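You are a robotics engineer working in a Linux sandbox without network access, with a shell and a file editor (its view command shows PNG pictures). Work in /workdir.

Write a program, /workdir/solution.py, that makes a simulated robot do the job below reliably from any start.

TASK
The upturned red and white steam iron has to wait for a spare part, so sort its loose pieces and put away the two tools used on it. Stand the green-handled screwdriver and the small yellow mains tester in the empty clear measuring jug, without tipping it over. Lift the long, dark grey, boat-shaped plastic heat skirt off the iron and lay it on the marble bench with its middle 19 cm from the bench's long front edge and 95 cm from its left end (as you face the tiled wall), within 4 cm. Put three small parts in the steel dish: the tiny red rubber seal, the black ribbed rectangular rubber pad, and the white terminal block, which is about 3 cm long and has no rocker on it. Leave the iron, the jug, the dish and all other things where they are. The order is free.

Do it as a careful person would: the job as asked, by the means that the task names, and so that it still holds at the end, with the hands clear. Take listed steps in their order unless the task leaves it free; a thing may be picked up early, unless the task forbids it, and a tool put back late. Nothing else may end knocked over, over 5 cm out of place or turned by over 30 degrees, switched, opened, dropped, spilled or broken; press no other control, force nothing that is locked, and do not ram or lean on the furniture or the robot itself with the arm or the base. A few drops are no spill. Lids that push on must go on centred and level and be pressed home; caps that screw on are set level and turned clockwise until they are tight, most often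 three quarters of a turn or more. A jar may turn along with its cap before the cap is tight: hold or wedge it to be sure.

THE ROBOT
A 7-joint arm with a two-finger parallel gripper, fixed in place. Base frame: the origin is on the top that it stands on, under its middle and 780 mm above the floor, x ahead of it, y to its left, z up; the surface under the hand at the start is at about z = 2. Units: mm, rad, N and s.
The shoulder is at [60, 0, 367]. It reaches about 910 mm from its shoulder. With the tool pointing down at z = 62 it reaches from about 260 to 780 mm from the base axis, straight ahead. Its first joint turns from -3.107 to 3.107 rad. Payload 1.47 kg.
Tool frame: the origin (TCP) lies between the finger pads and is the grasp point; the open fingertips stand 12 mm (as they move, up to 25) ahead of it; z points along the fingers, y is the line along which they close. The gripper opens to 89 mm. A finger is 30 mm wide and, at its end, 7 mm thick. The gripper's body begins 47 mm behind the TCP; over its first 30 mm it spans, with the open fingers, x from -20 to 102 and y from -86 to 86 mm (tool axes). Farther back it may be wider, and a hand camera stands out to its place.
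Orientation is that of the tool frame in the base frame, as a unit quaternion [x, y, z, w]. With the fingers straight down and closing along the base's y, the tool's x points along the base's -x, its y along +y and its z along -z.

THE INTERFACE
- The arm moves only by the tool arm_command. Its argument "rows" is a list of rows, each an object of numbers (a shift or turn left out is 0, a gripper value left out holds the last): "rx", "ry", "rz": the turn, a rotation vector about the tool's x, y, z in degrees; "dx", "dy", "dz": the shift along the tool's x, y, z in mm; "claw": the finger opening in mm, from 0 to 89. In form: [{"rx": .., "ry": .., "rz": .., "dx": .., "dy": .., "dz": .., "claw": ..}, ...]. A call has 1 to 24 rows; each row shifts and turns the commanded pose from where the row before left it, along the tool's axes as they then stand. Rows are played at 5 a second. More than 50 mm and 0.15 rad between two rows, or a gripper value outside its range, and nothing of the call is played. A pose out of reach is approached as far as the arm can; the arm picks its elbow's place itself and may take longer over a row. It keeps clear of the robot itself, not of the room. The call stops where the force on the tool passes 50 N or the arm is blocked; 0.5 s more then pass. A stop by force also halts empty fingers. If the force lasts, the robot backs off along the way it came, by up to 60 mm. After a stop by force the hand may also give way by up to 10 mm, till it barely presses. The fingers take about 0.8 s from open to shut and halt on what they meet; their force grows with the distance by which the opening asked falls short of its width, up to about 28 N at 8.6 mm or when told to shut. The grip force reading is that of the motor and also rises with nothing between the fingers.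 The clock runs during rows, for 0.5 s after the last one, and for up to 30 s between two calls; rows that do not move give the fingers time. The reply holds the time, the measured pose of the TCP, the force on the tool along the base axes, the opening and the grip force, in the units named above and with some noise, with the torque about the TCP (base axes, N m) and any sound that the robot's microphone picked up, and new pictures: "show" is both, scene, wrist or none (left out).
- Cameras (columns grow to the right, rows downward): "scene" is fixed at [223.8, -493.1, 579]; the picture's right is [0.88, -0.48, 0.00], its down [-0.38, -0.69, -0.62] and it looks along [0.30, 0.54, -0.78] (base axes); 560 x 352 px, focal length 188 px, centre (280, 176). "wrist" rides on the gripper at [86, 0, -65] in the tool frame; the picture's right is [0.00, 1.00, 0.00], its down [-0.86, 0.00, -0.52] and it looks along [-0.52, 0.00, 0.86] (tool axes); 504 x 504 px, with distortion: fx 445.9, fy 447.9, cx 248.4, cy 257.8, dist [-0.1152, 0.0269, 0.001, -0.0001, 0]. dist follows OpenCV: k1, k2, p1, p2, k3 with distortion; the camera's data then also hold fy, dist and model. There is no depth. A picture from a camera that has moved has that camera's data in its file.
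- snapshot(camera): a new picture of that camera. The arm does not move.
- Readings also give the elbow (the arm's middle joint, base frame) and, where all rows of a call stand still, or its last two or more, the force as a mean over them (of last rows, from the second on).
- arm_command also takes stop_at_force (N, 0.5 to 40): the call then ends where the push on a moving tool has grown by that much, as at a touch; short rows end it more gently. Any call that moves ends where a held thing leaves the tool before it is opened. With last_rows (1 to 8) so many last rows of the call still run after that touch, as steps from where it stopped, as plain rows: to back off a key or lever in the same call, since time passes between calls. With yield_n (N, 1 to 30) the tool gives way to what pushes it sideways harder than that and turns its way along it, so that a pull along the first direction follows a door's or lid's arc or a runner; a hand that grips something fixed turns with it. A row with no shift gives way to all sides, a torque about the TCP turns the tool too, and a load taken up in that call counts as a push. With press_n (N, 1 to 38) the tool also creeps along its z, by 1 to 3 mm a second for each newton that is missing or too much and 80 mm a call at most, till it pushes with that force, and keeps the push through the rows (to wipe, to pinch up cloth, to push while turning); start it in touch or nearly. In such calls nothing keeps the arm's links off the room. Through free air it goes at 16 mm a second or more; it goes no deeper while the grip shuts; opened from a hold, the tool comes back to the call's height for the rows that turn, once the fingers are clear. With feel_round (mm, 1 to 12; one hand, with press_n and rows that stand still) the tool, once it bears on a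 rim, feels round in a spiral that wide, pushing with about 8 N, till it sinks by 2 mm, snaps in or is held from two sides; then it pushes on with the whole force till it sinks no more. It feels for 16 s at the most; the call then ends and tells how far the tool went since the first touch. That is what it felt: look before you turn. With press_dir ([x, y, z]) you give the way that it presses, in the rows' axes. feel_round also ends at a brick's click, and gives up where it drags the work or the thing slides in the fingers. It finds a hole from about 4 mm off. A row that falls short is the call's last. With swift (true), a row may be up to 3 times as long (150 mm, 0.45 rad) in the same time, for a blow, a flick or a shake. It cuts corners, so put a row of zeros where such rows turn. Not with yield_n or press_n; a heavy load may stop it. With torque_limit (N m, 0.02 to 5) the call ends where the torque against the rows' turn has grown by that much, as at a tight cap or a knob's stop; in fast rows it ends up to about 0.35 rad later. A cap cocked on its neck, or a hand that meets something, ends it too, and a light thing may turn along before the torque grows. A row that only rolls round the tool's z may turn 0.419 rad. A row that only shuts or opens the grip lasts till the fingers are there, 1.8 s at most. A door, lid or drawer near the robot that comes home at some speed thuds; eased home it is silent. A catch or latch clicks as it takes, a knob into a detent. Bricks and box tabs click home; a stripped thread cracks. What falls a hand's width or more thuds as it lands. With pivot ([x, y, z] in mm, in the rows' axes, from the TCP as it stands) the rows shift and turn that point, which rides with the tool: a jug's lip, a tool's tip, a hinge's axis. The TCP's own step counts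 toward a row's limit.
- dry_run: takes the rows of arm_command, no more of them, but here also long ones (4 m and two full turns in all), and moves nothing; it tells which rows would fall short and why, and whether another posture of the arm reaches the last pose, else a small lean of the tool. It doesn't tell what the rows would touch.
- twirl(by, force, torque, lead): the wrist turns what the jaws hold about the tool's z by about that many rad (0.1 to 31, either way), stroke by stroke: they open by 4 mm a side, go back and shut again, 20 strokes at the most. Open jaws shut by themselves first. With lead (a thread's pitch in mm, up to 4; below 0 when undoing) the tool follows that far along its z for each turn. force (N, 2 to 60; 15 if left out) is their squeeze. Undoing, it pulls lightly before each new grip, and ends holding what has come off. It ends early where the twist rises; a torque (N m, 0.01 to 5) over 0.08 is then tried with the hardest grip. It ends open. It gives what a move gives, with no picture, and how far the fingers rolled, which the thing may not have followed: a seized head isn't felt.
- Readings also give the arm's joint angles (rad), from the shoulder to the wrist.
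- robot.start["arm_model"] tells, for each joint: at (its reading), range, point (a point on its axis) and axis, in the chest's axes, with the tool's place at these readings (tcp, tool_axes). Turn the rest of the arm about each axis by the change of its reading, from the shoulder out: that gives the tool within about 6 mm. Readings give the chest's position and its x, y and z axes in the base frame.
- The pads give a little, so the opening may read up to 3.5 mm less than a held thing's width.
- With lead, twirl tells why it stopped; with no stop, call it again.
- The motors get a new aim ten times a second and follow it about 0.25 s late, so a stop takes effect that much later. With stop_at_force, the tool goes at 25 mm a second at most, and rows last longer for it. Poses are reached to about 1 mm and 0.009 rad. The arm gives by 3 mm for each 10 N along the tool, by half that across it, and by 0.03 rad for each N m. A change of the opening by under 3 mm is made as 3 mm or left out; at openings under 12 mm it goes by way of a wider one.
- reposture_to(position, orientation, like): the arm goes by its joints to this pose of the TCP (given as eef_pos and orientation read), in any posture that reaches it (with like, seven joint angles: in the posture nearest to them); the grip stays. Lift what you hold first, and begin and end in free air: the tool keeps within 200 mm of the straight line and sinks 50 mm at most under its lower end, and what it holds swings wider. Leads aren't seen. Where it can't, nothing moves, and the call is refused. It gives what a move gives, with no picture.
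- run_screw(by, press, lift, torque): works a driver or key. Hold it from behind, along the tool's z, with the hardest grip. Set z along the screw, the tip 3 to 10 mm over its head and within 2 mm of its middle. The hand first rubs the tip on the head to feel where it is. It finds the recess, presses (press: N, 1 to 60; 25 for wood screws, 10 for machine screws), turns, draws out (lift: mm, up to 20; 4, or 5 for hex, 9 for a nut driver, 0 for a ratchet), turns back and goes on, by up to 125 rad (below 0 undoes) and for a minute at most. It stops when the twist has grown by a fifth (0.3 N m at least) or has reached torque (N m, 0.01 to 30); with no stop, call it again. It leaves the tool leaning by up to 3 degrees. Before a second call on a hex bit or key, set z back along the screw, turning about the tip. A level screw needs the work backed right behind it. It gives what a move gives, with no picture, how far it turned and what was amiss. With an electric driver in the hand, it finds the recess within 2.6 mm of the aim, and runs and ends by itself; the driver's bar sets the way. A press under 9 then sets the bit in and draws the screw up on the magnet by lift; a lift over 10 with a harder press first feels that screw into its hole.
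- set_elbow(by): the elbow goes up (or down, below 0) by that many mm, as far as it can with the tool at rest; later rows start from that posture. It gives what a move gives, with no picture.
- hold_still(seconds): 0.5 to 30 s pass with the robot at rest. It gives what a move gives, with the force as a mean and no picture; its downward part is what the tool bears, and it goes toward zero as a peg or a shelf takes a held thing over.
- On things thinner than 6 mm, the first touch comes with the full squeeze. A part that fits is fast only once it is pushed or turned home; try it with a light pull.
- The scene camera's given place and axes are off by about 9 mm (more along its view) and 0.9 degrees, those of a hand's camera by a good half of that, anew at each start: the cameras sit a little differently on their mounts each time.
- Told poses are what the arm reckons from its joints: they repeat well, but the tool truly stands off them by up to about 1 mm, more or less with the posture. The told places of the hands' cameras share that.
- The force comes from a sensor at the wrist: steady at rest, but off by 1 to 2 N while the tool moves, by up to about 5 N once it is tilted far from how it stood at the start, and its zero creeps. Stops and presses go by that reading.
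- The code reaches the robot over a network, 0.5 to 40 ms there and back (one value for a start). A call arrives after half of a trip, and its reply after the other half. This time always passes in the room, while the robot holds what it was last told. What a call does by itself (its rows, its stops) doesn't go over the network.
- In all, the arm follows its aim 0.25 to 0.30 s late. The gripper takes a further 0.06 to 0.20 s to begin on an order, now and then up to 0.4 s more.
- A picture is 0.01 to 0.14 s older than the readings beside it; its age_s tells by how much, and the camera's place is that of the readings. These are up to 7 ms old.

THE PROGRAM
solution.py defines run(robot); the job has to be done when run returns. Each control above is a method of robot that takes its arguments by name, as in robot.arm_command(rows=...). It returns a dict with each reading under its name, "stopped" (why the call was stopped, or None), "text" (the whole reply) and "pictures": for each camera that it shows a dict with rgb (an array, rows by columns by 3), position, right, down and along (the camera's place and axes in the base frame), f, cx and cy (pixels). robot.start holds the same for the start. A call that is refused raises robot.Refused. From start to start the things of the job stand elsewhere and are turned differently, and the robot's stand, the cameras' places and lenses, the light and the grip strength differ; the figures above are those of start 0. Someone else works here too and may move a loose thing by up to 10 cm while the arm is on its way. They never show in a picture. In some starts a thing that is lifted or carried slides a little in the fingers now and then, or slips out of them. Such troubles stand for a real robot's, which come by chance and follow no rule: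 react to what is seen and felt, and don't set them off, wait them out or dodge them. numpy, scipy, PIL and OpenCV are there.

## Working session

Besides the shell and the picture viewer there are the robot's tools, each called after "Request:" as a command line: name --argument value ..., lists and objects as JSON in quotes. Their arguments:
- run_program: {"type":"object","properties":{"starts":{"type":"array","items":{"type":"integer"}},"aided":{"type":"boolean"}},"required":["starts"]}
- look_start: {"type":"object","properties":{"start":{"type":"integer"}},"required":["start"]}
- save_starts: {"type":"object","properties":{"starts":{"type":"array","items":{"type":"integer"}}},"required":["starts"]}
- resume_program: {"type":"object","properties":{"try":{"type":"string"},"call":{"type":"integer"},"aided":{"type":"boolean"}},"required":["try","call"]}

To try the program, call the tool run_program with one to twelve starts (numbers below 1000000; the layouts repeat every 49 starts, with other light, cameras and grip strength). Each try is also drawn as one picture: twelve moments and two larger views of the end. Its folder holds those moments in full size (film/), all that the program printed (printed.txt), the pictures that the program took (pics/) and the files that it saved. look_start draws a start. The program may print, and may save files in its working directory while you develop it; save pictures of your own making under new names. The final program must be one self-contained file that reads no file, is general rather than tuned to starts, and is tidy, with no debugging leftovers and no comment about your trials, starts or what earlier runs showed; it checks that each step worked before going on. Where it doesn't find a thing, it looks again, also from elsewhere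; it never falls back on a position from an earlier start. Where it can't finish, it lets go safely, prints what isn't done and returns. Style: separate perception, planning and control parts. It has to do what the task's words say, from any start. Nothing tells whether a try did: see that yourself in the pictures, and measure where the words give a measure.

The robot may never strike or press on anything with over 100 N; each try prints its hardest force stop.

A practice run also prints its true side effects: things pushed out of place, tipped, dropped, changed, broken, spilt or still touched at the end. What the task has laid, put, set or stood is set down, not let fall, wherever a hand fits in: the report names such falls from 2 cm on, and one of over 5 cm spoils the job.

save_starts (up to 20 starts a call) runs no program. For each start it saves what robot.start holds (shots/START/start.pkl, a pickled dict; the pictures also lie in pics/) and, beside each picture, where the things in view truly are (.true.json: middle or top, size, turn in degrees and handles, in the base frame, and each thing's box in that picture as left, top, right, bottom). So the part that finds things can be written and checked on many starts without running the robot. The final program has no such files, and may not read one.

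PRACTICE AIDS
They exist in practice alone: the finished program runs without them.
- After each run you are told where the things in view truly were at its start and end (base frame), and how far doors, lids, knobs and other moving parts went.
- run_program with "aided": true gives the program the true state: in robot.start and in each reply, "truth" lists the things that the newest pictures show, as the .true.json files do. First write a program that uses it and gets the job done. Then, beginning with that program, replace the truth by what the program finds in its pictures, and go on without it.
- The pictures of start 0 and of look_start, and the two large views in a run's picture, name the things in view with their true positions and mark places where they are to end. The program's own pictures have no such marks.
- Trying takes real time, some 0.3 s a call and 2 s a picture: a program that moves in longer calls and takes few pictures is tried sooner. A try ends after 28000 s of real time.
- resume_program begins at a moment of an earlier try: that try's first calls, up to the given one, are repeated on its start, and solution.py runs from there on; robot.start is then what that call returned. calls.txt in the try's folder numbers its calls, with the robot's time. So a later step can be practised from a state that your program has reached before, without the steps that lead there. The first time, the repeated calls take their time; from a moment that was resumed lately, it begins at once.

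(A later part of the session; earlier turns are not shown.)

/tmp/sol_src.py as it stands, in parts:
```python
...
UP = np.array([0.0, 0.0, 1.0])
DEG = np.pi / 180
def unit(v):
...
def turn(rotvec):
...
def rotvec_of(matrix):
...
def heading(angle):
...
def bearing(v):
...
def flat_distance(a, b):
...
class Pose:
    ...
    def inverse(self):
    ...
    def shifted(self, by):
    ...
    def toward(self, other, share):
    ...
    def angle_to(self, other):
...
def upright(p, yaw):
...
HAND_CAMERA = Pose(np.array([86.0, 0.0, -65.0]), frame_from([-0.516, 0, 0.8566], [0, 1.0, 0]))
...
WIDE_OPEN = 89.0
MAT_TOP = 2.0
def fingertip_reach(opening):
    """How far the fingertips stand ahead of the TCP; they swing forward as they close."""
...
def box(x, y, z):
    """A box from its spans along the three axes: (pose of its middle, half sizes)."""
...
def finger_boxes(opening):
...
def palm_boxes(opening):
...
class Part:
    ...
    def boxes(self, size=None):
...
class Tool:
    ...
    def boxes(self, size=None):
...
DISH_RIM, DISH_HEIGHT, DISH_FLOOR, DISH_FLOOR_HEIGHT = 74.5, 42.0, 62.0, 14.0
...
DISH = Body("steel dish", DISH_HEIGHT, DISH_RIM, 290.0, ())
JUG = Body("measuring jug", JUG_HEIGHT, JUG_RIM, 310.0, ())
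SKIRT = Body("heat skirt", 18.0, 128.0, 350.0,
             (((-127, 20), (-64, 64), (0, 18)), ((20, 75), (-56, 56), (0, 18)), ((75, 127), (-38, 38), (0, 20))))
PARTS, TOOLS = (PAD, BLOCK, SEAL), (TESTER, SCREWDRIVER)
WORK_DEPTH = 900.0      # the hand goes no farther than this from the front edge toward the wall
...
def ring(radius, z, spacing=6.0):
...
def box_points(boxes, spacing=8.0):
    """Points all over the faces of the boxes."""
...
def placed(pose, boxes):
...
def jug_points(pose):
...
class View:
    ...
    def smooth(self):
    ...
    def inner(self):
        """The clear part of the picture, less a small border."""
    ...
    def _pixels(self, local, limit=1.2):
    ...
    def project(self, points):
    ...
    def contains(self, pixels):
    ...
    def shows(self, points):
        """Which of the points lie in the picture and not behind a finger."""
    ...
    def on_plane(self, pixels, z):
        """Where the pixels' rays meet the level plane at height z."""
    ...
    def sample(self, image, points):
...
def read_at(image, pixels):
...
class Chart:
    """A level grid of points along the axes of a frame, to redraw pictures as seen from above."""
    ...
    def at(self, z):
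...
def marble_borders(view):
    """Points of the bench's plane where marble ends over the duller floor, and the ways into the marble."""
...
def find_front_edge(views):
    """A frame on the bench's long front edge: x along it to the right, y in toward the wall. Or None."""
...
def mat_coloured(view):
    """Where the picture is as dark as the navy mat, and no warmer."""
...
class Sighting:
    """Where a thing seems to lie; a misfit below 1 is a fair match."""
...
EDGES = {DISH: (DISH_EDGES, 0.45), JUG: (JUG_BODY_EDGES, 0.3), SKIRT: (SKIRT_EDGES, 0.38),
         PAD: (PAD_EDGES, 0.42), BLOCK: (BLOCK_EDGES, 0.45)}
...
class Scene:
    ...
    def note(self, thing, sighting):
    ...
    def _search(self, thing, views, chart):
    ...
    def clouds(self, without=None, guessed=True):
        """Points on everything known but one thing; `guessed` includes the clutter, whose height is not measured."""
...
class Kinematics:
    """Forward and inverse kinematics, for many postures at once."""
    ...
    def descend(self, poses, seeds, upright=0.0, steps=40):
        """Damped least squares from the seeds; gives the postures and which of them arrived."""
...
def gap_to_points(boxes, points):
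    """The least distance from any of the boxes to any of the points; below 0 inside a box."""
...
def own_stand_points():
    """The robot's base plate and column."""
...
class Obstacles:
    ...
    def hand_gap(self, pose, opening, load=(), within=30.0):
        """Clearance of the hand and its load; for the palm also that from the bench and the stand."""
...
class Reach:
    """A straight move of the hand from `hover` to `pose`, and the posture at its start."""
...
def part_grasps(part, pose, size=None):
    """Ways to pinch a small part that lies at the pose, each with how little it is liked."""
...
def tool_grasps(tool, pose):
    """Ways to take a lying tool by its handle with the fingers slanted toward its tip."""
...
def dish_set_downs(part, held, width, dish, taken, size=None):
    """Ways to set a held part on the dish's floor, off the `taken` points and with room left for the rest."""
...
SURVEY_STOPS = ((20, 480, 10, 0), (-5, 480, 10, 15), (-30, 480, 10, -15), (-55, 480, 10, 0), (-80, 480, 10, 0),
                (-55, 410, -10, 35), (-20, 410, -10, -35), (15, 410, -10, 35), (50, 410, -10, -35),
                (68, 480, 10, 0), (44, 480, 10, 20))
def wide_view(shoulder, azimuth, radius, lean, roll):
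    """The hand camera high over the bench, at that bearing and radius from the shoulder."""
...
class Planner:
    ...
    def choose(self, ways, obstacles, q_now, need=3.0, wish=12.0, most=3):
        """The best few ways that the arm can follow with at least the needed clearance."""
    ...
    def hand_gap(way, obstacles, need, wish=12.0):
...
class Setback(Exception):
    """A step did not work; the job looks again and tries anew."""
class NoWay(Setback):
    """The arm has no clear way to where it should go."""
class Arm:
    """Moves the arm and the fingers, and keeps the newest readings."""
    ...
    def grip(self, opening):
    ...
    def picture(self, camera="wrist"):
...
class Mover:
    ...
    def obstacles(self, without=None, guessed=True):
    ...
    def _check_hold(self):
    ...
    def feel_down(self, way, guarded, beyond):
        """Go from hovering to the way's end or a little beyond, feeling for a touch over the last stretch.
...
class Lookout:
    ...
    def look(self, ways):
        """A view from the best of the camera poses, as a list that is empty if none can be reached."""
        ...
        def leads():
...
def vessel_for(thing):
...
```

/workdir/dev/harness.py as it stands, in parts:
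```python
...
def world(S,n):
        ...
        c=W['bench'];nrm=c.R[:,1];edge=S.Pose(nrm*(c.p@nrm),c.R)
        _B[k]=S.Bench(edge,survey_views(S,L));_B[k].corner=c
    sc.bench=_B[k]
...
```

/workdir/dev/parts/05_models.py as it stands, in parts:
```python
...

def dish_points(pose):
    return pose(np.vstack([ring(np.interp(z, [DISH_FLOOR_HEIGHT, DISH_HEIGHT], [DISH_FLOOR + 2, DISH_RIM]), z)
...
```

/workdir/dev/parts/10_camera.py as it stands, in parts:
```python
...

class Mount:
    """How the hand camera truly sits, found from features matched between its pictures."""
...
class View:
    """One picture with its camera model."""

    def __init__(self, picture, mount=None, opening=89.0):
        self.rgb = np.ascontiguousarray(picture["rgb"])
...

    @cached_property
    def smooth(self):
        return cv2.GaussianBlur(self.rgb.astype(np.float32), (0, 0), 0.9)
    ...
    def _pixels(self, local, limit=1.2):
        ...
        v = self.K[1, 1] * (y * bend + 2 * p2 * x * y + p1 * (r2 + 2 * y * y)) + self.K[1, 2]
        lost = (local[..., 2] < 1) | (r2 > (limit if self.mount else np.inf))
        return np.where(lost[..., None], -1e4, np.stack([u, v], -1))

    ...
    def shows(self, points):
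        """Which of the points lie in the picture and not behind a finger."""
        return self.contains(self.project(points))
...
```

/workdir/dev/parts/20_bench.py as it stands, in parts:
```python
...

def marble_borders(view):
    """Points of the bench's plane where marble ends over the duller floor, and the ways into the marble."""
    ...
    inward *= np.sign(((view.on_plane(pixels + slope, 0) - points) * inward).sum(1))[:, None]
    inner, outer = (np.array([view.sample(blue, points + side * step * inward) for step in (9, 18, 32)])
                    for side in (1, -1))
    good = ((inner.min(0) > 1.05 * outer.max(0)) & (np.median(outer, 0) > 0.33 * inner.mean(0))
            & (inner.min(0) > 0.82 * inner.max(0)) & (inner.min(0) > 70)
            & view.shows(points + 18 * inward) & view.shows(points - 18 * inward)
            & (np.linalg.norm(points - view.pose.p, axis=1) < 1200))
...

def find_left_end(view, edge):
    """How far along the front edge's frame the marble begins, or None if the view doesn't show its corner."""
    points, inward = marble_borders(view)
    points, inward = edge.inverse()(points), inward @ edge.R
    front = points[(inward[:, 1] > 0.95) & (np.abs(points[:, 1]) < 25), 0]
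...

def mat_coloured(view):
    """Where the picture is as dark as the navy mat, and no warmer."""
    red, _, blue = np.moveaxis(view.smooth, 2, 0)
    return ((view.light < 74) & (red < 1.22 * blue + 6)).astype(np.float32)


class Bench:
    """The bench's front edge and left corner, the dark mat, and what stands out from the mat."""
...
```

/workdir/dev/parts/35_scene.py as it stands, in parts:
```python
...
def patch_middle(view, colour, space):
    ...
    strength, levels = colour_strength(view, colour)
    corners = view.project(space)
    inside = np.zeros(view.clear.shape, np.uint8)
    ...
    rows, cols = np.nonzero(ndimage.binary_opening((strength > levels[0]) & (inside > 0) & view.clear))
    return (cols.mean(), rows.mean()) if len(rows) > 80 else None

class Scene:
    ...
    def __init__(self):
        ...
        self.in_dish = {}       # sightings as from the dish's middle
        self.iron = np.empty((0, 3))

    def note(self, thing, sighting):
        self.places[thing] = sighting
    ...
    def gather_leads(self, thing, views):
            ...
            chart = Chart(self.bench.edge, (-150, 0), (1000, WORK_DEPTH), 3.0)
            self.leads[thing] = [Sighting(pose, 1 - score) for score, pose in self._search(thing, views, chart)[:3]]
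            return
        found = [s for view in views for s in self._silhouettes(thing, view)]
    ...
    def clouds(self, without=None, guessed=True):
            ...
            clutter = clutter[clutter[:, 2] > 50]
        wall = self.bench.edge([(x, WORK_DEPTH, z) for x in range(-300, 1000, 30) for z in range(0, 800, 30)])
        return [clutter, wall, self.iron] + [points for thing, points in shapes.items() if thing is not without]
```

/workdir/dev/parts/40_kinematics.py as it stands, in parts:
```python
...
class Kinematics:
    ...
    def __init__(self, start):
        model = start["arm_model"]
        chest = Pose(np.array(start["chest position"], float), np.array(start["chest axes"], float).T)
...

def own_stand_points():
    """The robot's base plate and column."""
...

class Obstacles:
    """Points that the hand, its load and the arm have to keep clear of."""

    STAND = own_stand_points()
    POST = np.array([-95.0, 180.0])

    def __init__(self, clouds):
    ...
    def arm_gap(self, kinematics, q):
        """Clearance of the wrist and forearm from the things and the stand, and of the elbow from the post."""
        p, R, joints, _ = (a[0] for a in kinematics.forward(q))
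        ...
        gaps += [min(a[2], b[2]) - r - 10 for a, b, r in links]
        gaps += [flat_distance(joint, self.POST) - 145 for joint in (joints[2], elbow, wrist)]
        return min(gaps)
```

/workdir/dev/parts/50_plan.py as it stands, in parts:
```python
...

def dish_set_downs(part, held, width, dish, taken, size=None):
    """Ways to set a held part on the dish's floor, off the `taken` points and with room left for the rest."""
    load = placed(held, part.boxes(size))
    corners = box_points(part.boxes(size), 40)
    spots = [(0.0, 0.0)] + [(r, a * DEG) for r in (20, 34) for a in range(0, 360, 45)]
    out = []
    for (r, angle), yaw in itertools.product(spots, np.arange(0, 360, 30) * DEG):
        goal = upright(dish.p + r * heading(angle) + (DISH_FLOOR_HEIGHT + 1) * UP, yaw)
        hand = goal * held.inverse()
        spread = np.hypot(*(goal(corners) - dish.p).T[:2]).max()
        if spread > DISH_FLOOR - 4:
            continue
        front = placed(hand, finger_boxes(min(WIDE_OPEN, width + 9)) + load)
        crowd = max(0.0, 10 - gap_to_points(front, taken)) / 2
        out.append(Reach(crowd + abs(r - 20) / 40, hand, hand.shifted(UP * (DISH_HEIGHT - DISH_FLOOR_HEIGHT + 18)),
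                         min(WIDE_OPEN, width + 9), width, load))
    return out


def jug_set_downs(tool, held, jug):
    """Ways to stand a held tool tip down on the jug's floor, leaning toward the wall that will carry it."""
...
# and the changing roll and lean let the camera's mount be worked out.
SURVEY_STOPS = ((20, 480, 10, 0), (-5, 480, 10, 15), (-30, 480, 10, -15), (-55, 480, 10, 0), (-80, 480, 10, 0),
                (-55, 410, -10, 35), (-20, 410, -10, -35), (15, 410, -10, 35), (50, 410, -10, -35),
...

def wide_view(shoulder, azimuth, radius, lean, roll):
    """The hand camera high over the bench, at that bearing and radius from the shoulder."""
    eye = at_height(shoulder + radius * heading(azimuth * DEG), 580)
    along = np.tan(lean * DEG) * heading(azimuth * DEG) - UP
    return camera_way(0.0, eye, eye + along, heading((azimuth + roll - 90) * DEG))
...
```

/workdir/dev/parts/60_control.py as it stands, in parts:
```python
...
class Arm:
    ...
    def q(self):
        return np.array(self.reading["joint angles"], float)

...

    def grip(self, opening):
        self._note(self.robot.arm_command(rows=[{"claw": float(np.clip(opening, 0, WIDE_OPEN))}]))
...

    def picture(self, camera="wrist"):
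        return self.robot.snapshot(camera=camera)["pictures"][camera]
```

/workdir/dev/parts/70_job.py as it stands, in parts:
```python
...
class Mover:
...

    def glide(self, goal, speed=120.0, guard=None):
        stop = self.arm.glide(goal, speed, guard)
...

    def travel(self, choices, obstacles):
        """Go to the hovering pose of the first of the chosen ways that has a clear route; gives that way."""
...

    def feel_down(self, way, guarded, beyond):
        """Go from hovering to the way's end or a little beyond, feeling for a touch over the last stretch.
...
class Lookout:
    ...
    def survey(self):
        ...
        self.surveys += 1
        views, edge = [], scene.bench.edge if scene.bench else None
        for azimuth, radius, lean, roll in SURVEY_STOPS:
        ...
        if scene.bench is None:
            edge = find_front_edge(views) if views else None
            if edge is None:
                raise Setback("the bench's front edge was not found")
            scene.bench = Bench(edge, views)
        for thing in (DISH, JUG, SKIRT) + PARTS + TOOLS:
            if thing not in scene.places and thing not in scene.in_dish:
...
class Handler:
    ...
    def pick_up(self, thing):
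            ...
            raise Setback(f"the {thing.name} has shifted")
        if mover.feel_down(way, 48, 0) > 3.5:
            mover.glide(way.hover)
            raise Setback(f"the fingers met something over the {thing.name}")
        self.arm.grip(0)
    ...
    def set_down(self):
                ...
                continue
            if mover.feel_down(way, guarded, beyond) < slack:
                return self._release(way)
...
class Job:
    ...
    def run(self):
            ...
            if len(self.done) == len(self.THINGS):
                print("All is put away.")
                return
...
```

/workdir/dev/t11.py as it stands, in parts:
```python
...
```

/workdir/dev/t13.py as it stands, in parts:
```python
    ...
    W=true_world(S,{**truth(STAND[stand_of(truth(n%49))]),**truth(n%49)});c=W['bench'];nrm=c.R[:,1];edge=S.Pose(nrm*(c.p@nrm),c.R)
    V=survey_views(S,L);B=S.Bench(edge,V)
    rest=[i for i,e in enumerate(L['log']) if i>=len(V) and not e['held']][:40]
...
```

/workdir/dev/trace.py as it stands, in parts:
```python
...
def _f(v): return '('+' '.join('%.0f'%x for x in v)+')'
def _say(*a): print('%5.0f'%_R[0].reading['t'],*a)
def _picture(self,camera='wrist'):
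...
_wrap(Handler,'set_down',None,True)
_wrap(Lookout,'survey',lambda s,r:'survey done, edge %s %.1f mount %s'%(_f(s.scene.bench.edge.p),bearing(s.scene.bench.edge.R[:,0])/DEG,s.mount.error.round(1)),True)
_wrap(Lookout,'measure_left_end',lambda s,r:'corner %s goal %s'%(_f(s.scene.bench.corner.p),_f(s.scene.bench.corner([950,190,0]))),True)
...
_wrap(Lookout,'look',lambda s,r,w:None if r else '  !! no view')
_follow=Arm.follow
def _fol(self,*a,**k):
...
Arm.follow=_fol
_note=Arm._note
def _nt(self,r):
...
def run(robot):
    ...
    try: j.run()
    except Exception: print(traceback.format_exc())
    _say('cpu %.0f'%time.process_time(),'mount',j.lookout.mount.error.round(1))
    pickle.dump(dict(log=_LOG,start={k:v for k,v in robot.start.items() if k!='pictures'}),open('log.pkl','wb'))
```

```bash
cd /workdir/dev; cat > ed.py <<'EOF'
import glob
def sub(part,old,new,count=1):
    p=glob.glob('/workdir/dev/parts/%s*.py'%part)[0];s=open(p).read()
    assert s.count(old)>=1,('missing',part,old[:60])
    assert count!=1 or s.count(old)==1,('many',part,old[:60])
    open(p,'w').write(s.replace(old,new))
def between(part,start,end,new):
    p=glob.glob('/workdir/dev/parts/%s*.py'%part)[0];s=open(p).read()
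    i=s.index(start);j=s.index(end,i) if end else len(s)
    open(p,'w').write(s[:i]+new+s[j:])
EOF
python3 - <<'EOF'
from ed import *
sub('05','''def dish_points(pose):''','''# The robot's own base plate and column, and the mast behind them.
BASE_PLATE = box_points([box((-125, 150), (-125, 225), (0, 100))], 20)
COLUMN = np.vstack([ring(62, z, 20) + [60, 0, 0] for z in range(100, 440, 20)])
MAST = np.array([-95.0, 180.0])


def dish_points(pose):''')
between('40','def own_stand_points','class Obstacles','')
sub('40','''    STAND = own_stand_points()
    POST = np.array([-95.0, 180.0])
''','''    STAND = np.vstack([BASE_PLATE[BASE_PLATE[:, 2] > 30], COLUMN])
''')
sub('40','self.POST','MAST');sub('40','elbow from the post','elbow from the mast')
between('10','    def __init__(self, picture, mount=None','    @cached_property\n    def smooth','''    def __init__(self, picture, mount, opening):
        self.rgb = np.ascontiguousarray(picture["rgb"])
        axes = np.column_stack([picture["right"], picture["down"], picture["along"]])
        self.told = Pose(np.array(picture["position"], float), Rotation.from_matrix(axes).as_matrix())
        self.K = np.array([[picture["f"], 0, picture["cx"]],
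                           [0, picture.get("fy", picture["f"]), picture["cy"]], [0, 0, 1.0]])
        self.dist = np.array(picture.get("dist", np.zeros(5)), float)
        self.mount = mount
        self.edge_fields = {}
        self.clear = ~self._robot_mask(opening)

    def _robot_mask(self, opening):
        """Where the fingers and the robot's stand hide the bench."""
        tip = fingertip_reach(opening) + 4
        fingers = [[(x, side * (opening / 2 + y), z) for x in (-20, 20)
                    for y, z in ((-5, tip), (12, tip), (19, tip - 14), (-5, -25), (45, -25))] for side in (-1, 1)]
        outlines = [self._pixels(HAND_CAMERA.inverse()(finger), limit=np.inf) for finger in fingers]
        return self.covered_by(outlines + [self.project(BASE_PLATE), self.project(COLUMN)])

    def covered_by(self, outlines):
        """A mask of the convex hulls of these sets of pixels."""
        mask = np.zeros(self.rgb.shape[:2], np.uint8)
        for pixels in outlines:
            pixels = pixels[pixels[:, 0] > OUT_OF_VIEW]
            if len(pixels) > 2:
                cv2.fillConvexPoly(mask, cv2.convexHull(pixels.round().astype(np.int32)), 1)
        return mask > 0

    @property
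    def pose(self):
        return self.told * self.mount.offset

''')
sub('10','''        lost = (local[..., 2] < 1) | (r2 > (limit if self.mount else np.inf))
        return np.where(lost[..., None], -1e4, np.stack([u, v], -1))''','''        lost = (local[..., 2] < 1) | (r2 > limit)
        return np.where(lost[..., None], OUT_OF_VIEW, np.stack([u, v], -1))''')
sub('10','class Mount:','OUT_OF_VIEW = -1e4\n\n\nclass Mount:')
sub('10','"""One picture with its camera model."""','"""One picture of the hand camera, with its camera model."""')
sub('10','not behind a finger','not behind the robot')
between('35','    corners = view.project(space)','    return (cols.mean()','''    inside = view.covered_by([view.project(space)]) & view.clear
    rows, cols = np.nonzero(ndimage.binary_opening((strength > levels[0]) & inside))
''')
sub('20','''    inner, outer = (np.array([view.sample(blue, points + side * step * inward) for step in (9, 18, 32)])
                    for side in (1, -1))
    good = ((inner.min(0) > 1.05 * outer.max(0)) & (np.median(outer, 0) > 0.33 * inner.mean(0))
            & (inner.min(0) > 0.82 * inner.max(0)) & (inner.min(0) > 70)
''','''    inner, outer, deep = (np.array([view.sample(blue, points + step * inward) for step in steps])
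                          for steps in ((9, 18, 32), (-9, -18, -32), (45, 58, 70)))
    good = ((inner.min(0) > 1.05 * outer.max(0)) & (np.median(outer, 0) > 0.33 * inner.mean(0))
            & (inner.min(0) > 0.82 * inner.max(0)) & (inner.min(0) > 70)
            & (np.abs(np.median(deep, 0) - inner.mean(0)) < 0.15 * inner.mean(0))
''')
between('20','class Bench:',None,'''def find_mat(edge, views):
    """The front left corner of the mat, which lies squared with the bench, in the edge's frame. Or None."""
    chart = Chart(edge, (-300, 60), (1000, 700), 4.0)
    ground = chart.at(MAT_TOP)
    seen = sum(view.shows(ground) for view in views)
    dark = sum(view.sample(mat_coloured(view), ground) * view.shows(ground) for view in views) > 0.5 * seen
    steps = (dark[4:] & ~dark[:-4] & (seen[:-4] > 0)).sum(1)
    front = int(np.median(np.flatnonzero(steps > 0.8 * steps.max()))) + 2 if steps.any() else 0
    band = ndimage.binary_opening(dark[front + 2:front + 40].mean(0) > 0.6, iterations=4)
    if steps.max() * chart.step < 200 or not band.any():
        return None
    return chart.low + chart.step * np.array([band.argmax(), front])


class Bench:
    """The bench's front edge and left corner, the dark mat, and what stands out from the mat."""

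    LEVELS = (14.0, 27.0, 40.0)
    BARE_DEPTH, UNCHARTED_HEIGHT = 560.0, 300.0     # beside the mat, the hand keeps high from this depth on

    def __init__(self, edge, mat_corner, views):
        self.edge, self.mat_corner = edge, mat_corner
        self.corner = None
        self.chart = Chart(edge, mat_corner + (28, 16), (1100, 960), 4.0)
        self.seen = np.zeros((len(self.LEVELS),) + self.chart.shape, np.float32)
        self.open = np.zeros_like(self.seen)
        left = mat_corner[0] - 40
        self.limits = edge(box_points([box((-300, 1000), (WORK_DEPTH, WORK_DEPTH), (0, 800)),
                                       box((left - 350, left), (self.BARE_DEPTH + 40, WORK_DEPTH),
                                           (0, self.UNCHARTED_HEIGHT))], 30))
        for view in views:
            self.add(view)

    def add(self, view):
        """Count where the view sees through to the mat; older views count for less."""
        dark = mat_coloured(view)
        for level, seen, free in zip(self.LEVELS, self.seen, self.open):
            pixels = view.project(self.chart.at(level))
            shown = view.contains(pixels)
            seen[shown] = 0.8 * seen[shown] + 1
            free[shown] = 0.8 * free[shown] + read_at(dark, pixels)[shown]

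    def _into_mat(self, point):
        return float((self.edge.inverse()(point)[:2] - self.mat_corner).min())

    def ground(self, point):
        """The height of the mat or the marble under the point."""
        return MAT_TOP * (self._into_mat(point) > 0)

    def on_marble(self, point):
        return -15 < self.edge.inverse()(point)[1] < self.BARE_DEPTH and self._into_mat(point) < 16

    def clutter(self):
        """Points round whatever hides the mat from every side: low at its outline, higher farther in."""
        solid = ndimage.binary_fill_holes(((self.seen > 0) & (self.open < 0.3 * self.seen)).any(0))
        labels, _ = ndimage.label(solid)
        solid &= np.bincount(labels.ravel())[labels] * self.chart.step ** 2 > 4000
        depth = ndimage.distance_transform_edt(solid) * self.chart.step
        top = self.chart.ground + np.clip(18 + 0.6 * depth, 48, 125)[..., None] * UP
        outline = solid & (depth < 1.5 * self.chart.step)
        return np.vstack([top[::2, ::2][solid[::2, ::2]]] + [self.chart.at(z)[outline] for z in (12, 24, 36, 48)])


''')
sub('35','''        wall = self.bench.edge([(x, WORK_DEPTH, z) for x in range(-300, 1000, 30) for z in range(0, 800, 30)])
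        return [clutter, wall, self.iron] + [points for thing, points in shapes.items() if thing is not without]''',
'''        others = [points for thing, points in shapes.items() if thing is not without]
        return [clutter, self.bench.limits, self.iron] + others + (self.bumps if guessed else [])''')
sub('35','''        self.iron = np.empty((0, 3))
''','''        self.iron = np.empty((0, 3))
        self.bumps = []         # where the hand met something unforeseen
''')
sub('35','''            self.leads[thing] = [Sighting(pose, 1 - score) for score, pose in self._search(thing, views, chart)[:3]]''',
'''            self.leads[thing] = [Sighting(pose, 1 - score) for score, pose in self._search(thing, views, chart)[:3]
                                 if score > EDGES[thing][1]]''')
sub('70','''            edge = find_front_edge(views) if views else None
            if edge is None:
                raise Setback("the bench's front edge was not found")
            scene.bench = Bench(edge, views)''','''            edge = find_front_edge(views) if views else None
            mat_corner = find_mat(edge, views) if edge else None
            if mat_corner is None:
                raise Setback("the bench's front edge and the mat were not found")
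            scene.bench = Bench(edge, mat_corner, views)''')
between('50','SURVEY_STOPS = ','\n\n\ndef wide_view','''SURVEY_STOPS = ((20, 560, 2, 0), (-5, 560, 2, 15), (-30, 560, 2, -15), (-55, 560, 2, 0), (-80, 560, 2, 0),
                (-55, 510, -16, 35), (-20, 510, -16, -35), (15, 510, -16, 35), (50, 510, -16, -35),
                (66, 560, 2, 0), (42, 560, 2, 20))''')
between('50','def dish_set_downs','def jug_set_downs','''def dish_set_downs(part, held, width, dish, taken, size=None):
    """Ways to set a held part on the dish's floor, off the `taken` points and with room left for the rest."""
    load, opening = placed(held, part.boxes(size)), min(WIDE_OPEN, width + 9)
    corners = box_points(part.boxes(size), 40)
    spots = [(0.0, 0.0)] + [(r, a * DEG) for r in (20, 31, 41) for a in range(0, 360, 30)]
    out = []
    for (r, angle), yaw in itertools.product(spots, np.arange(0, 360, 30) * DEG):
        goal = upright(dish.p + r * heading(angle) + (DISH_FLOOR_HEIGHT + 1) * UP, yaw)
        if np.hypot(*(goal(corners) - dish.p).T[:2]).max() > DISH_FLOOR - 4:
            continue
        hand = goal * held.inverse()
        crowd = max(0.0, 8 - gap_to_points(placed(hand, finger_boxes(opening) + load), taken)) ** 2 / 10
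        near = np.abs((dish.p - goal.p) @ goal.R)[:2] - np.array(size or part.size)[:2] / 2
        central = max(0.0, 8 - near.max()) / 12
        out.append(Reach(crowd + central + r / 100, hand, hand.shifted(UP * (DISH_HEIGHT - DISH_FLOOR_HEIGHT + 18)),
                         opening, width, load))
    return out


''')
between('60','    def glide(','    def grip(','''    def _play(self, poses, **options):
        """Take the hand through the poses, one to a row; gives why it ended early, or None."""
        rows = []
        for last, pose in zip([self.pose] + poses, poses):
            step = last.inverse() * pose
            rows.append(dict(zip(("dx", "dy", "dz", "rx", "ry", "rz"), map(float, [*step.p, *rotvec_of(step.R) / DEG]))))
        for first in range(0, len(rows), 24):
            stop = self._note(self.robot.arm_command(rows=rows[first:first + 24], **options))
            if stop:
                return stop
        return None

    @staticmethod
    def _line(start, goal, speed):
        count = int(max(np.linalg.norm(goal.p - start.p) / (speed / 5), start.angle_to(goal) / 0.1)) + 1
        return [start.toward(goal, (i + 1) / count) for i in range(count)]

    def glide(self, goal, speed=150.0, guard=None):
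        """Move the hand in a straight line; gives why it ended early, or None."""
        return self._play(self._line(self.pose, goal, speed), **({"stop_at_force": guard} if guard else {}))

    def swing(self, kinematics, q):
        """Go by the joints to the posture; where the robot won't, lead the hand along the same way."""
        pose = kinematics.pose(q)
        try:
            return self._note(self.robot.reposture_to(
                position=pose.p.tolist(), orientation=Rotation.from_matrix(pose.R).as_quat().tolist(), like=q.tolist()))
        except self.robot.Refused:
            marks = [self.pose] + [kinematics.pose(between) for between in np.linspace(self.q, q, 5)[1:]]
            return self._play([step for a, b in zip(marks, marks[1:]) for step in self._line(a, b, 180.0)])

''')
sub('60','''    def picture(self, camera="wrist"):
        return self.robot.snapshot(camera=camera)["pictures"][camera]''','''    def picture(self):
        return self.robot.snapshot(camera="wrist")["pictures"]["wrist"]''')
between('70','    def travel(','    def feel_down','''    def note_bump(self, boxes):
        """Remember that one of these boxes of the hand has just met something."""
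        self.scene.bumps.append(self.arm.pose(box_points(boxes, 15)))

    def _follow(self, route, stride=0.8):
        """Go through the route's postures in short legs, so that the arm keeps to it; tells whether it did."""
        for a, b in zip(route, route[1:]):
            legs = np.linspace(a, b, int(np.abs(b - a).max() / stride) + 2)
            for last, q in zip(legs, legs[1:]):
                stop = self.arm.swing(self.kinematics, q)
                self._check_hold()
                if stop:
                    self.note_bump(finger_boxes(self.arm.opening) + palm_boxes(self.arm.opening))
                    self.arm.swing(self.kinematics, last)
                    raise Setback(f"the arm was stopped on its way ({stop})")
                if np.abs(self.arm.q - q).max() > 0.35:
                    return False
        return True

    def travel(self, choices, obstacles):
        """Go to the hovering pose of the first of the chosen ways that has a clear route; gives that way."""
        for way in choices:
            route = self.planner.route(self.arm.q, way.q, obstacles, self.arm.opening, self.hold.load if self.hold else ())
            if route and self._follow(route):
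                return way
        raise NoWay("there is no clear way to go")

''')
sub('70','''        if mover.feel_down(way, 48, 0) > 3.5:
''','''        if mover.feel_down(way, 48, 0) > 3.5:
            mover.note_bump(finger_boxes(way.opening)[::2])
''')
sub('70','''            if mover.feel_down(way, guarded, beyond) < slack:''','''            if mover.feel_down(way, guarded, beyond) < slack + 6 * (turn_ >= 2):''')
EOF
python3 - <<'EOF'
s=open('/workdir/dev/trace.py').read()
s=s.replace("def _say(*a): print('%5.0f'%_R[0].reading['t'],*a)","""import builtins
_OUT=open('trace.txt','w')
def _say(*a): builtins.print('%5.0f'%_R[0].reading['t'],*a,file=_OUT,flush=True)
_SB=[]
def print(*a):
    _say('>>',*a);_SB.append('%.0f %s'%(_R[0].reading['t'],' '.join(map(str,a))[:90]))
    if _R[0].reading['t']>1100: raise SystemError('too long')""")
i=s.index('_follow=Arm.follow');j=s.index('_note=Arm._note')
s=s[:i]+"""_play=Arm._play
def _pl(self,poses,**k):
    import sys
    if sys._getframe(1).f_code.co_name=='swing': _say('  !! refused; glide from',_f(self.q/DEG),'to',_f(poses[-1].p))
    return _play(self,poses,**k)
Arm._play=_pl
_wrap(Mover,'_follow',lambda s,r,route:None if r else '  !! off posture %s want %s'%(_f(s.arm.q/DEG),_f(route[-1]/DEG)))
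"""+s[j:]
s=s.replace("    except Exception: print(traceback.format_exc())\n","    except Exception: _say(traceback.format_exc());_SB.append(traceback.format_exc()[-300:])\n    builtins.print(' | '.join(_SB[:6]+['...%d'%len(_SB)]+_SB[-2:] if len(_SB)>8 else _SB),'cpu %.0f'%time.process_time())\n")
s=s.replace("'survey done, edge %s %.1f mount %s'%(_f(s.scene.bench.edge.p),","'survey done, mat %s edge %s %.1f mount %s'%(_f(s.scene.bench.mat_corner),_f(s.scene.bench.edge.p),")
open('/workdir/dev/trace.py','w').write(s)
EOF
python3 t11.py 2>&1 | cut -c1-130 | head -12
cat > t14.py <<'EOF'
from harness import *
import glob,sys
S=parts('[0-7]*')
for f in sorted(sum([glob.glob('/workdir/runs/%s*/log.pkl'%a) for a in sys.argv[1:]],[])):
    L=pickle.load(open(f,'rb'));n=int(f.split('start')[1].split('/')[0])
    W=true_world(S,{**truth(STAND[stand_of(truth(n%49))]),**truth(n%49)});c=W['bench'];nrm=c.R[:,1];edge=S.Pose(nrm*(c.p@nrm),c.R)
    V=survey_views(S,L);e=S.find_front_edge(V);m=S.find_mat(e or edge,V);m2=S.find_mat(edge,V)
    print(f[14:-8],len(V),e and ((c.inverse()(e([400,0,0]))[1]).round(1),round((S.bearing(e.R[:,0])-S.bearing(c.R[:,0]))/S.DEG,1)),m is not None and c.inverse()((e or edge)([*m,0])),m2 is not None and c.inverse()(edge([*m2,0])),[len(S.marble_borders(v)[0]) for v in V])
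EOF
python3 t14.py 012 013
```

```text
[-166. -107. -166.   38. -166.  -69. -166.] [166. 109. 166. 166. 166. 132. 166.]
(20, 560, 2, 0) [552. 179. 479.] gap 40 [(array([ 20., -15.,   0., 121.,   0.,  41.,  -0.]), 77, array([ 36.,  -9., 663.]))]
(-5, 560, 2, 15) [582. -56. 479.] gap 40 [(array([ -9., -14.,  -0., 119.,  14.,  44., -27.]), 44, array([ 41.,   3., 664.]))]
(-30, 560, 2, -15) [ 520. -253.  479.] gap 40 [(array([-26., -14.,   0., 119., -14.,  44.,  27.]), 31, array([ 43.,   8., 664.]))]
(-55, 560, 2, 0) [ 360. -429.  479.] gap 40 [(array([-55., -15.,   0., 121.,   0.,  41.,  -0.]), 17, array([ 45.,  21., 663.]))]
(-80, 560, 2, 0) [ 151. -516.  479.] gap 40 [(array([-80., -15.,   0., 121.,   0.,  41.,  -0.]), 31, array([ 56.,  25., 663.]))]
(-55, 510, -16, 35) [ 300. -382.  493.] gap 40 [(array([-67., -11.,  -0., 105.,  19.,  80., -46.]), 40, array([ 58.,   4., 665.]))
(-20, 510, -16, -35) [ 491. -133.  493.] gap 40 [(array([ -8., -11.,   0., 105., -19.,  80.,  46.]), 54, array([ 55.,   1., 665.])
(15, 510, -16, 35) [501.  95. 493.] gap 40 [(array([  3., -11.,  -0., 105.,  19.,  80., -46.]), 63, array([ 55.,  -0., 665.]))]
(50, 510, -16, -35) [332. 359. 493.] gap 40 [(array([ 62., -11.,   0., 105., -19.,  80.,  46.]), 94, array([ 58.,  -4., 665.]))]
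(66, 560, 2, 0) [273. 478. 479.] gap 40 [(array([ 66., -15.,   0., 121.,   0.,  41.,  -0.]), 105, array([ 50., -23., 663.]))]
(42, 560, 2, 20) [460. 342. 479.] gap 40 [(array([ 36., -13.,  -0., 118.,  18.,  46., -35.]), 92, array([ 49.,  -8., 664.]))]
012_start0 6 (np.float64(3.9), 0.1) [638. 260.   0.] [638. 260.   0.] [1057, 666, 325, 853, 813, 1241]
013_start1 7 (np.float64(557.5), 184.0) False [636. 264.   0.] [1547, 899, 446, 910, 929, 829, 1174]
013_start16 7 (np.float64(5.8), -0.0) [756. 262.   0.] [756. 264.   0.] [286, 419, 496, 578, 617, 1256, 801]
013_start2 6 (np.float64(975.7), 118.7) False [636. 256.   0.] [980, 639, 400, 842, 861, 1341]
013_start5 6 (np.float64(4.5), -0.0) [638. 265.   0.] [638. 264.   0.] [1105, 744, 367, 890, 762, 1355]
```

```bash
cd /workdir/dev; python3 - <<'EOF'
from ed import *
between('20','def marble_borders','def find_left_end','''def marble_borders(view, beyond):
    """Points of the bench's plane where the marble ends at the "floor" or the "mat", and the ways into the marble."""
    blue = cv2.GaussianBlur(view.smooth[..., 2], (0, 0), 1.5)
    edges = (cv2.Canny(blue.astype(np.uint8), 10, 22, L2gradient=True) > 0) & view.inner
    rows, cols = np.nonzero(edges)
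    pixels = np.column_stack([cols, rows])[::2].astype(float)
    if len(pixels) < 10:
        return np.empty((0, 3)), np.empty((0, 3))
    slope = unit(np.column_stack([read_at(g, pixels) for g in np.gradient(blue)[::-1]]) + 1e-9)
    points = view.on_plane(pixels, 0)
    inward = np.cross(unit(view.on_plane(pixels + slope[:, ::-1] * [1, -1], 0) - points), UP)
    inward *= np.sign(((view.on_plane(pixels + slope, 0) - points) * inward).sum(1))[:, None]

    def across(image, *steps):
        return np.array([view.sample(image, points + step * inward) for step in steps])

    inner, outer = across(blue, 9, 18, 32), across(blue, -9, -18, -32)
    plain = (inner.min(0) > np.maximum(70, 0.82 * inner.max(0))) & (
        np.abs(np.median(across(blue, 45, 58, 70), 0) - inner.mean(0)) < 0.15 * inner.mean(0))
    if beyond == "mat":
        ends = (across(mat_coloured(view), -9, -18, -32).min(0) > 0.5) & (outer.max(0) < 0.6 * inner.min(0))
    else:
        ends = (inner.min(0) > 1.05 * outer.max(0)) & (np.median(outer, 0) > 0.33 * inner.mean(0))
    good = (plain & ends & view.shows(points + 18 * inward) & view.shows(points - 18 * inward)
            & (np.linalg.norm(points - view.pose.p, axis=1) < 1200))
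    return points[good], inward[good]


def longest_border(points, inward):
    """A frame on the straight border with the most points, with its y into the marble. Or None."""
    best, most = None, 40
    for seed in range(0, len(points), max(1, len(points) // 150)):
        centre, normal = points[seed], inward[seed]
        for slack in (16, 10, 7):
            near = (np.abs((points - centre) @ normal) < slack) & (inward @ normal > 0.98)
            if near.sum() < 20:
                break
            centre = points[near].mean(0)
            across = np.cross(np.linalg.svd(points[near] - centre, full_matrices=False)[2][0], UP)
            normal = across * np.sign(across @ normal)
        else:
            if near.sum() > most and np.ptp(points[near] @ np.cross(normal, UP)) > 300:
                best, most = upright(normal * (centre @ normal), bearing(normal) - np.pi / 2), near.sum()
    return best


def find_front_edge(views):
    """A frame on the bench's front edge (x to the right, y toward the wall) and the width of bare marble. Or None.

    The mat lies squared with the bench, so the edge is the border that faces the mat's across the marble.
    """
    def borders(beyond):
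        return [np.vstack(column) for column in zip(*(marble_borders(view, beyond) for view in views))]

    mat = longest_border(*borders("mat")) if views else None
    if mat is None:
        return None
    points, inward = borders("floor")
    facing = (inward @ mat.R[:, 1] < -0.97) & (mat.inverse()(points)[:, 1] > 100)
    edge = longest_border(points[facing], inward[facing])
    if edge is None or edge.R[:, 1] @ mat.R[:, 1] > -np.cos(2.5 * DEG):
        return None
    return edge, float(edge.inverse()(mat([-500, 0, 0]))[1])


''')
sub('20','''    points, inward = marble_borders(view)
    points, inward = edge.inv''','''    points, inward = marble_borders(view, "floor")
    points, inward = edge.inv''')
between('20','def mat_coloured','class Bench','''def find_mat_start(edge, bare, views):
    """How far along the front edge's frame the mat begins."""
    chart = Chart(edge, (-200, bare + 10), (700, bare + 220), 4.0)
    ground = chart.at(MAT_TOP)
    seen = sum(view.shows(ground) for view in views).sum(0)
    dark = sum(view.sample(mat_coloured(view), ground) * view.shows(ground) for view in views).sum(0)
    return chart.low[0] + chart.step * ndimage.binary_opening(dark > 0.6 * seen + 3, iterations=3).argmax()


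''')
sub('20','def marble_borders','''def mat_coloured(view):
    """Where the picture is as dark as the navy mat, and no warmer."""
    red, _, blue = np.moveaxis(view.smooth, 2, 0)
    return ((view.light < 74) & (red < 1.22 * blue + 6)).astype(np.float32)


def marble_borders''')
sub('20','''    def __init__(self, edge, mat_corner, views):
        self.edge, self.mat_corner = edge, mat_corner
        self.corner = None
        self.chart = Chart(edge, mat_corner + (28, 16)''','''    def __init__(self, edge, bare, views):
        self.edge, self.corner = edge, None
        self.mat_corner = np.array([find_mat_start(edge, bare, views), bare])
        self.chart = Chart(edge, self.mat_corner + (28, 16)''')
sub('20','left = mat_corner[0] - 40','left = self.mat_corner[0] - 40')
between('70','        views, edge = [], scene.bench.edge','        for thing in (DISH, JUG, SKIRT) + PARTS','''        views, edge = [], scene.bench and scene.bench.edge
        for azimuth, radius, lean, roll in SURVEY_STOPS:
            way = wide_view(self.shoulder, azimuth + shift, radius, lean, roll)
            if edge is None and len(views) >= 3:
                edge, _ = find_front_edge(views) or (None, None)
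            if -150 < edge.inverse()(way.pose(HAND_CAMERA.p))[1] < WORK_DEPTH - 150 if edge else azimuth < 35:
                views += self.look([way])
        if scene.bench is None:
            front = find_front_edge(views)
            if front is None:
                raise Setback("the bench's front edge was not found")
            scene.bench = Bench(*front, views)
''')
EOF
cat > t14.py <<'EOF'
from harness import *
import glob,sys
S=parts('[0-7]*')
for f in sorted(sum([glob.glob('/workdir/runs/%s*/log.pkl'%a) for a in sys.argv[1:]],[])):
    L=pickle.load(open(f,'rb'));n=int(f.split('start')[1].split('/')[0])
    W=true_world(S,{**truth(STAND[stand_of(truth(n%49))]),**truth(n%49)});c=W['bench']
    V=survey_views(S,L);r=S.find_front_edge(V)
    if not r: print(f,'NONE');continue
    e,bare=r;m=S.Bench(e,bare,V).mat_corner
    print(f[14:-8],len(V),'%.1f %.1f'%(c.inverse()(e([400,0,0]))[1],(S.bearing(e.R[:,0])-S.bearing(c.R[:,0]))/S.DEG),c.inverse()(e([*m,0])),[len(S.marble_borders(v,'mat')[0]) for v in V])
EOF
python3 t14.py 012 013
sed -i 's/S.Bench(edge,survey_views(S,L))/S.Bench(edge,260,survey_views(S,L))/' harness.py; sed -i 's/S.Bench(edge,V)/S.Bench(edge,260,V)/' t13.py
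```

```text
012_start0 6 3.9 0.1 [638. 261.   0.] [121, 291, 363, 372, 343, 135]
/workdir/runs/013_start1/log.pkl NONE
013_start16 7 5.8 -0.0 [624. 264.   0.] [313, 217, 163, 284, 294, 241, 207]
013_start2 6 1.9 0.0 [632. 258.   0.] [140, 169, 434, 400, 282, 86]
013_start5 6 4.5 -0.0 [634. 262.   0.] [130, 263, 367, 368, 381, 121]
```

```bash
cd /workdir/dev; cat > fake.py <<'EOF'
from harness import *
import sys,io,contextlib,multiprocessing as mp,traceback
S=parts('[0-7]*')
def simulate(n,seed=None,verbose=False):
    j,k=world(S,n);sc=j.scene;T=dict(sc.places);bench=sc.bench;corner=bench.corner
    if seed is not None:
        rng=np.random.default_rng(seed);mv=[S.PAD,S.BLOCK,S.SEAL,S.TESTER,S.SCREWDRIVER,S.DISH,S.JUG][seed%7]
        if mv in T:
          for _ in range(200):
            c=T[mv].pose(mv.middle);d=rng.uniform(30,100)*S.heading(rng.uniform(0,6.3));R=S.turn(S.UP*rng.uniform(-.5,.5))
            P=S.Pose(c+d+R@(T[mv].pose.p-c),R@T[mv].pose.R)
            pts=S.dish_points(P) if mv is S.DISH else S.jug_points(P) if mv is S.JUG else P(S.box_points(mv.boxes(),5))
            o=np.vstack(sc.clouds(mv)+[S.BASE_PLATE]);o=o[o[:,2]<130]
            if S.spatial.cKDTree(o[:,:2]).query(pts[:,:2])[0].min()>12 and corner.inverse()(pts)[:,1].min()>5 and S.flat_distance(P(mv.middle),[60,0])<850:
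                T[mv]=S.replace(T[mv],pose=P);break
    sc.places={};sc.bench=None;K=j.mover.kinematics;arm=j.mover.arm;out=[];st=dict(q=arm.q,w=89.,want=0,moves=0)
    def upd():
        P=K.pose(st['q']);arm.reading=dict(eef_pos=P.p,orientation=S.Rotation.from_matrix(P.R).as_quat(),grip_width=st['w'],**{'joint angles':st['q']})
    KK=S.Kinematics(load(n));KK.low,KK.high=np.array(load(n)['arm_model']['range']).T
    def play(poses,**o):
        for P in poses[2::3]+poses[-1:]:
            q,ok=KK.descend([P],st['q'])
            if not ok[0]: out.append('SHORT');break
            st['q']=q[0]
        upd()
    def swing(k,q): st['q']=np.array(q);st['moves']+=1;upd()
    def grip(o): st['w']=max(o,st['want']) if o==0 else o;upd()
    arm._play,arm.swing,arm.grip,arm.wait=play,swing,grip,lambda s:None
    lo=j.lookout;lo.view=lambda:'v'
    def survey():
        sc.bench=bench;bench.corner=None
        for t,s in T.items():
            if t not in sc.places and t not in sc.in_dish: sc.leads[t]=[s]
        lo.look([S.wide_view(K.shoulder,15,510,-16,35)])
    lo.survey=survey
    S.find_left_end=lambda v,e:float(e.inverse()(corner.p)[0])
    sc.sight=lambda th,v,near:T.get(th) if th not in inside else None
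    sc.gather_leads=lambda th,v:None
    sc.follow_up=lambda th,v:sc.places[th];sc.shows_well=lambda a,b:False
    inside=set()
    def pid(p,v):
        if p in inside: sc.places.pop(p,None);sc.in_dish[p]=S.replace(T[p],pose=T[p].pose.shifted(-sc.places[S.DISH].pose.p))
        return p in inside
    def tij(t,v):
        if t in inside: sc.note(t,T[t])
        return t in inside
    sc.part_in_dish,sc.tool_in_jug=pid,tij
    fd=j.mover.feel_down
    def feel(w,g,b):
        st['want']=w.width;r=fd(w,g,0);h=j.mover.hold
        out.append('%.1f'%w.cost)
        if verbose: print(h and h.thing.name,way(S,w))
        return r
    j.mover.feel_down=feel
    rel=j.handler._release
    def release(w):
        th=j.mover.hold.thing;rel(w);T[th]=sc.places[th];v=S.vessel_for(th)
        if v and S.flat_distance(T[th].pose([th.length,0,0] if th in S.TOOLS else [0,0,0]),T[v].pose.p)<60: inside.add(th)
        out.append('|')
    j.handler._release=release
    j.THINGS=tuple(t for t in j.THINGS if t in T);j.ROUNDS=1;j.ATTEMPTS=2
    t=time.process_time();buf=io.StringIO()
    try:
        with contextlib.redirect_stdout(sys.stdout if verbose else buf): j.run()
    except Exception: out.append(traceback.format_exc())
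    bench.corner=corner
    return '%2d %s %s %s moves %d cpu %.0f %s %s'%(n,k,'' if seed is None else '%d:%s'%(seed,mv.name.split()[-1]),' '.join(out),st['moves'],time.process_time()-t,buf.getvalue().replace('All is put away.','').replace('\n',';').strip(';'),'' if len(T)==8 else 'missing %d'%(8-len(T)))
if __name__=='__main__':
    a=sys.argv[1:]
    if a[0]=='v': print(simulate(int(a[1]),int(a[2]) if len(a)>2 else None,True))
    else:
        jobs=[(n,None) for n in range(49)] if a[0]=='all' else [(i*11%49,i) for i in range(int(a[1]),int(a[2]))] if a[0]=='moved' else [(int(x),None) for x in a]
        with mp.Pool(2) as p:
            for r in p.starmap(simulate,jobs,1): print(r)
EOF
export OMP_NUM_THREADS=1 OPENBLAS_NUM_THREADS=1; time python3 fake.py 0 1 2 16
```

```text
 0 A  2.3 1.4 | 3.8 0.9 | 7.9 7.2 | 6.5 4.3 | 1.4 0.9 | moves 73 cpu 28 there is no clear way to take the green screwdriver;there is no clear way to take the green screwdriver;Not done: the green screwdriver is not seen in its place. 
 1 B  2.0 1.3 | 2.1 1.0 | 9.9 7.7 | 3.3 0.8 | 2.7 2.2 | moves 81 cpu 42 there is no clear way to take the green screwdriver;there is no clear way to take the green screwdriver;Not done: the green screwdriver is not seen in its place. 
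 2 C  1.6 1.1 | 1.2 0.7 | 6.0 7.1 | 3.0 0.7 | 2.2 1.7 | moves 76 cpu 35 there is no clear way to take the green screwdriver;there is no clear way to take the green screwdriver;Not done: the green screwdriver is not seen in its place. 
16 D  1.9 1.2 | 2.6 1.6 | 5.9 5.4 | 4.0 0.8 | 3.7 2.2 | moves 86 cpu 41 there is no clear way to take the green screwdriver;there is no clear way to take the green screwdriver;Not done: the green screwdriver is not seen in its place. 
real	1m24.200s
user	2m27.449s
sys	0m0.340s
```

```bash
cd /workdir/dev; cat > t15.py <<'EOF'
from harness import *
S=parts('[0-7]*')
j,k=world(S,0);sc=j.scene;P=j.mover.planner;K=P.kinematics;q0=np.array([0,.3,0,1.7,0,.9,0])
th=S.SEAL;pl=sc.places[th]
ob=j.mover.obstacles(th)
g=P.choose(S.part_grasps(th,pl.pose),ob,q0)[0];print(way(S,g))
sd=S.dish_set_downs(th,g.pose.inverse()*pl.pose,g.width,sc.places[S.DISH].pose,np.empty((0,3)))
print(len(sd),min(w.cost for w in sd));print(S.gap_to_points([S.box((0,1),(0,1),(0,1))],np.empty((0,3))))
for w in P.choose(sd,ob,g.q): print(way(S,w),P.hand_gap(w,ob,0))
th=S.SCREWDRIVER;pl=sc.places[th]
ob=j.mover.obstacles(th)
for g in P.choose(S.tool_grasps(th,pl.pose),ob,q0,2.5,most=12): print(way(S,g),P.hand_gap(g,ob,0))
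EOF
python3 t15.py; python3 fake.py v 0 | head -8
```

```text
p[768.  62.  29.] z[ 14.  -1. -99.] x[99. -9. 14.] c1.2 q[ 5. 56.  0. 72. -2. 45. 12.]
444 0.2
inf
p[577. -19.  44.] z[ 13.  -4. -99.] x[ 96. -26.  14.] c0.6 q[ -2.  29.   0. 125.  -6.  18.  18.] 12.0
p[575.  -9.  44.] z[ 13.  -4. -99.] x[ 96. -26.  14.] c0.6 q[ -1.  29.   0. 125.  -6.  18.  20.] 12.0
p[567.  -2.  44.] z[ 13.  -4. -99.] x[ 96. -26.  14.] c0.6 q[ -0.  28.   0. 127.  -7.  18.  21.] 12.0
p[372.  70.  26.] z[   0.    0. -100.] x[100.   0.   0.] c2.3 q[ 13.   3.  -0. 160.  -0.  17.  13.] 12.0
p[368.  70.  30.] z[ 34.   0. -94.] x[-94.   0. -34.] c2.4 q[  23.    4.  -18.  158. -137.    1.  -37.] 12.0
p[365.  70.  30.] z[ 50.   0. -87.] x[-87.   0. -50.] c2.4 q[  10.   -1.    5.  166. -153.   16.  -13.] 12.0
p[372.  70.  26.] z[   0.    0. -100.] x[100.   0.   0.] c2.8 q[-31.   4.  41. 160.  -9.  17.  19.] 12.0
p[372.  70.  26.] z[   0.    0. -100.] x[100.   0.   0.] c2.9 q[ 56.   4. -41. 160.   9.  17.   6.] 12.0
p[370.  70.  28.] z[ 17.   0. -98.] x[-98.   0. -17.] c3.0 q[ -2.  14.  27. 144. 142. -17.  60.] 12.0
p[370.  70.  28.] z[ 17.   0. -98.] x[98.  0. 17.] c3.1 q[  -2.   14.   27.  144.  142.  -17. -120.] 12.0
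p[368.  70.  30.] z[ 34.   0. -94.] x[94.  0. 34.] c3.3 q[  16.    3.  -11.  158. -136.    2.  141.] 12.0
p[372.  70.  26.] z[   0.    0. -100.] x[100.   0.   0.] c3.3 q[ 13.   3.  -0. 160.  -0.  17.  13.] 12.0
p[368.  70.  30.] z[ 34.   0. -94.] x[-94.   0. -34.] c3.4 q[  23.    4.  -18.  158. -137.    1.  -37.] 12.0
p[365.  70.  30.] z[ 50.   0. -87.] x[-87.   0. -50.] c3.4 q[  10.   -1.    5.  166. -153.   16.  -13.] 12.0
p[372.  70.  26.] z[   0.    0. -100.] x[-100.    0.   -0.] c3.5 q[ -31.    4.   41.  160.   -9.   17. -161.] 12.0
None p[ 784. -222.   27.] z[ 27.  -5. -96.] x[ 94. -18.  28.] c2.3 q[-18.  59.   0.  69.   3.  36.  -9.]
black rubber pad p[580. -25.  44.] z[  0.  28. -96.] x[-0. 96. 28.] c1.4 q[  -6.   34.   -1.  113.   28.   38. -120.]
None p[740.  97.  28.] z[  5.  13. -99.] x[34. 93. 14.] c3.8 q[  6.  55.  -1.  72.  10.  50. -71.]
white terminal block p[527. -20.  43.] z[ 14.  -0. -99.] x[99. -0. 14.] c0.9 q[ -2.  23.   0. 136.   1.  13.  -4.]
None p[768.  61.  29.] z[ 14.   2. -99.] x[98. 17. 14.] c7.9 q[ 5. 56. -0. 72.  1. 44. -6.]
red rubber seal p[526. -20.  44.] z[ 14.  -0. -99.] x[99.  0. 14.] c7.2 q[ -2.  23.   0. 136.   1.  13.  -4.]
None p[725. -17.  30.] z[  0. -64. -77.] x[  0. -77.  64.] c6.5 q[ 14.  68.   2.  54. -42.  75. 123.]
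yellow mains tester p[880. -71. 126.] z[ 50. -13. -86.] x[-85.  11. -51.] c4.3 q[ -10.   62.   17.   41.  -25.   49. -166.]
```

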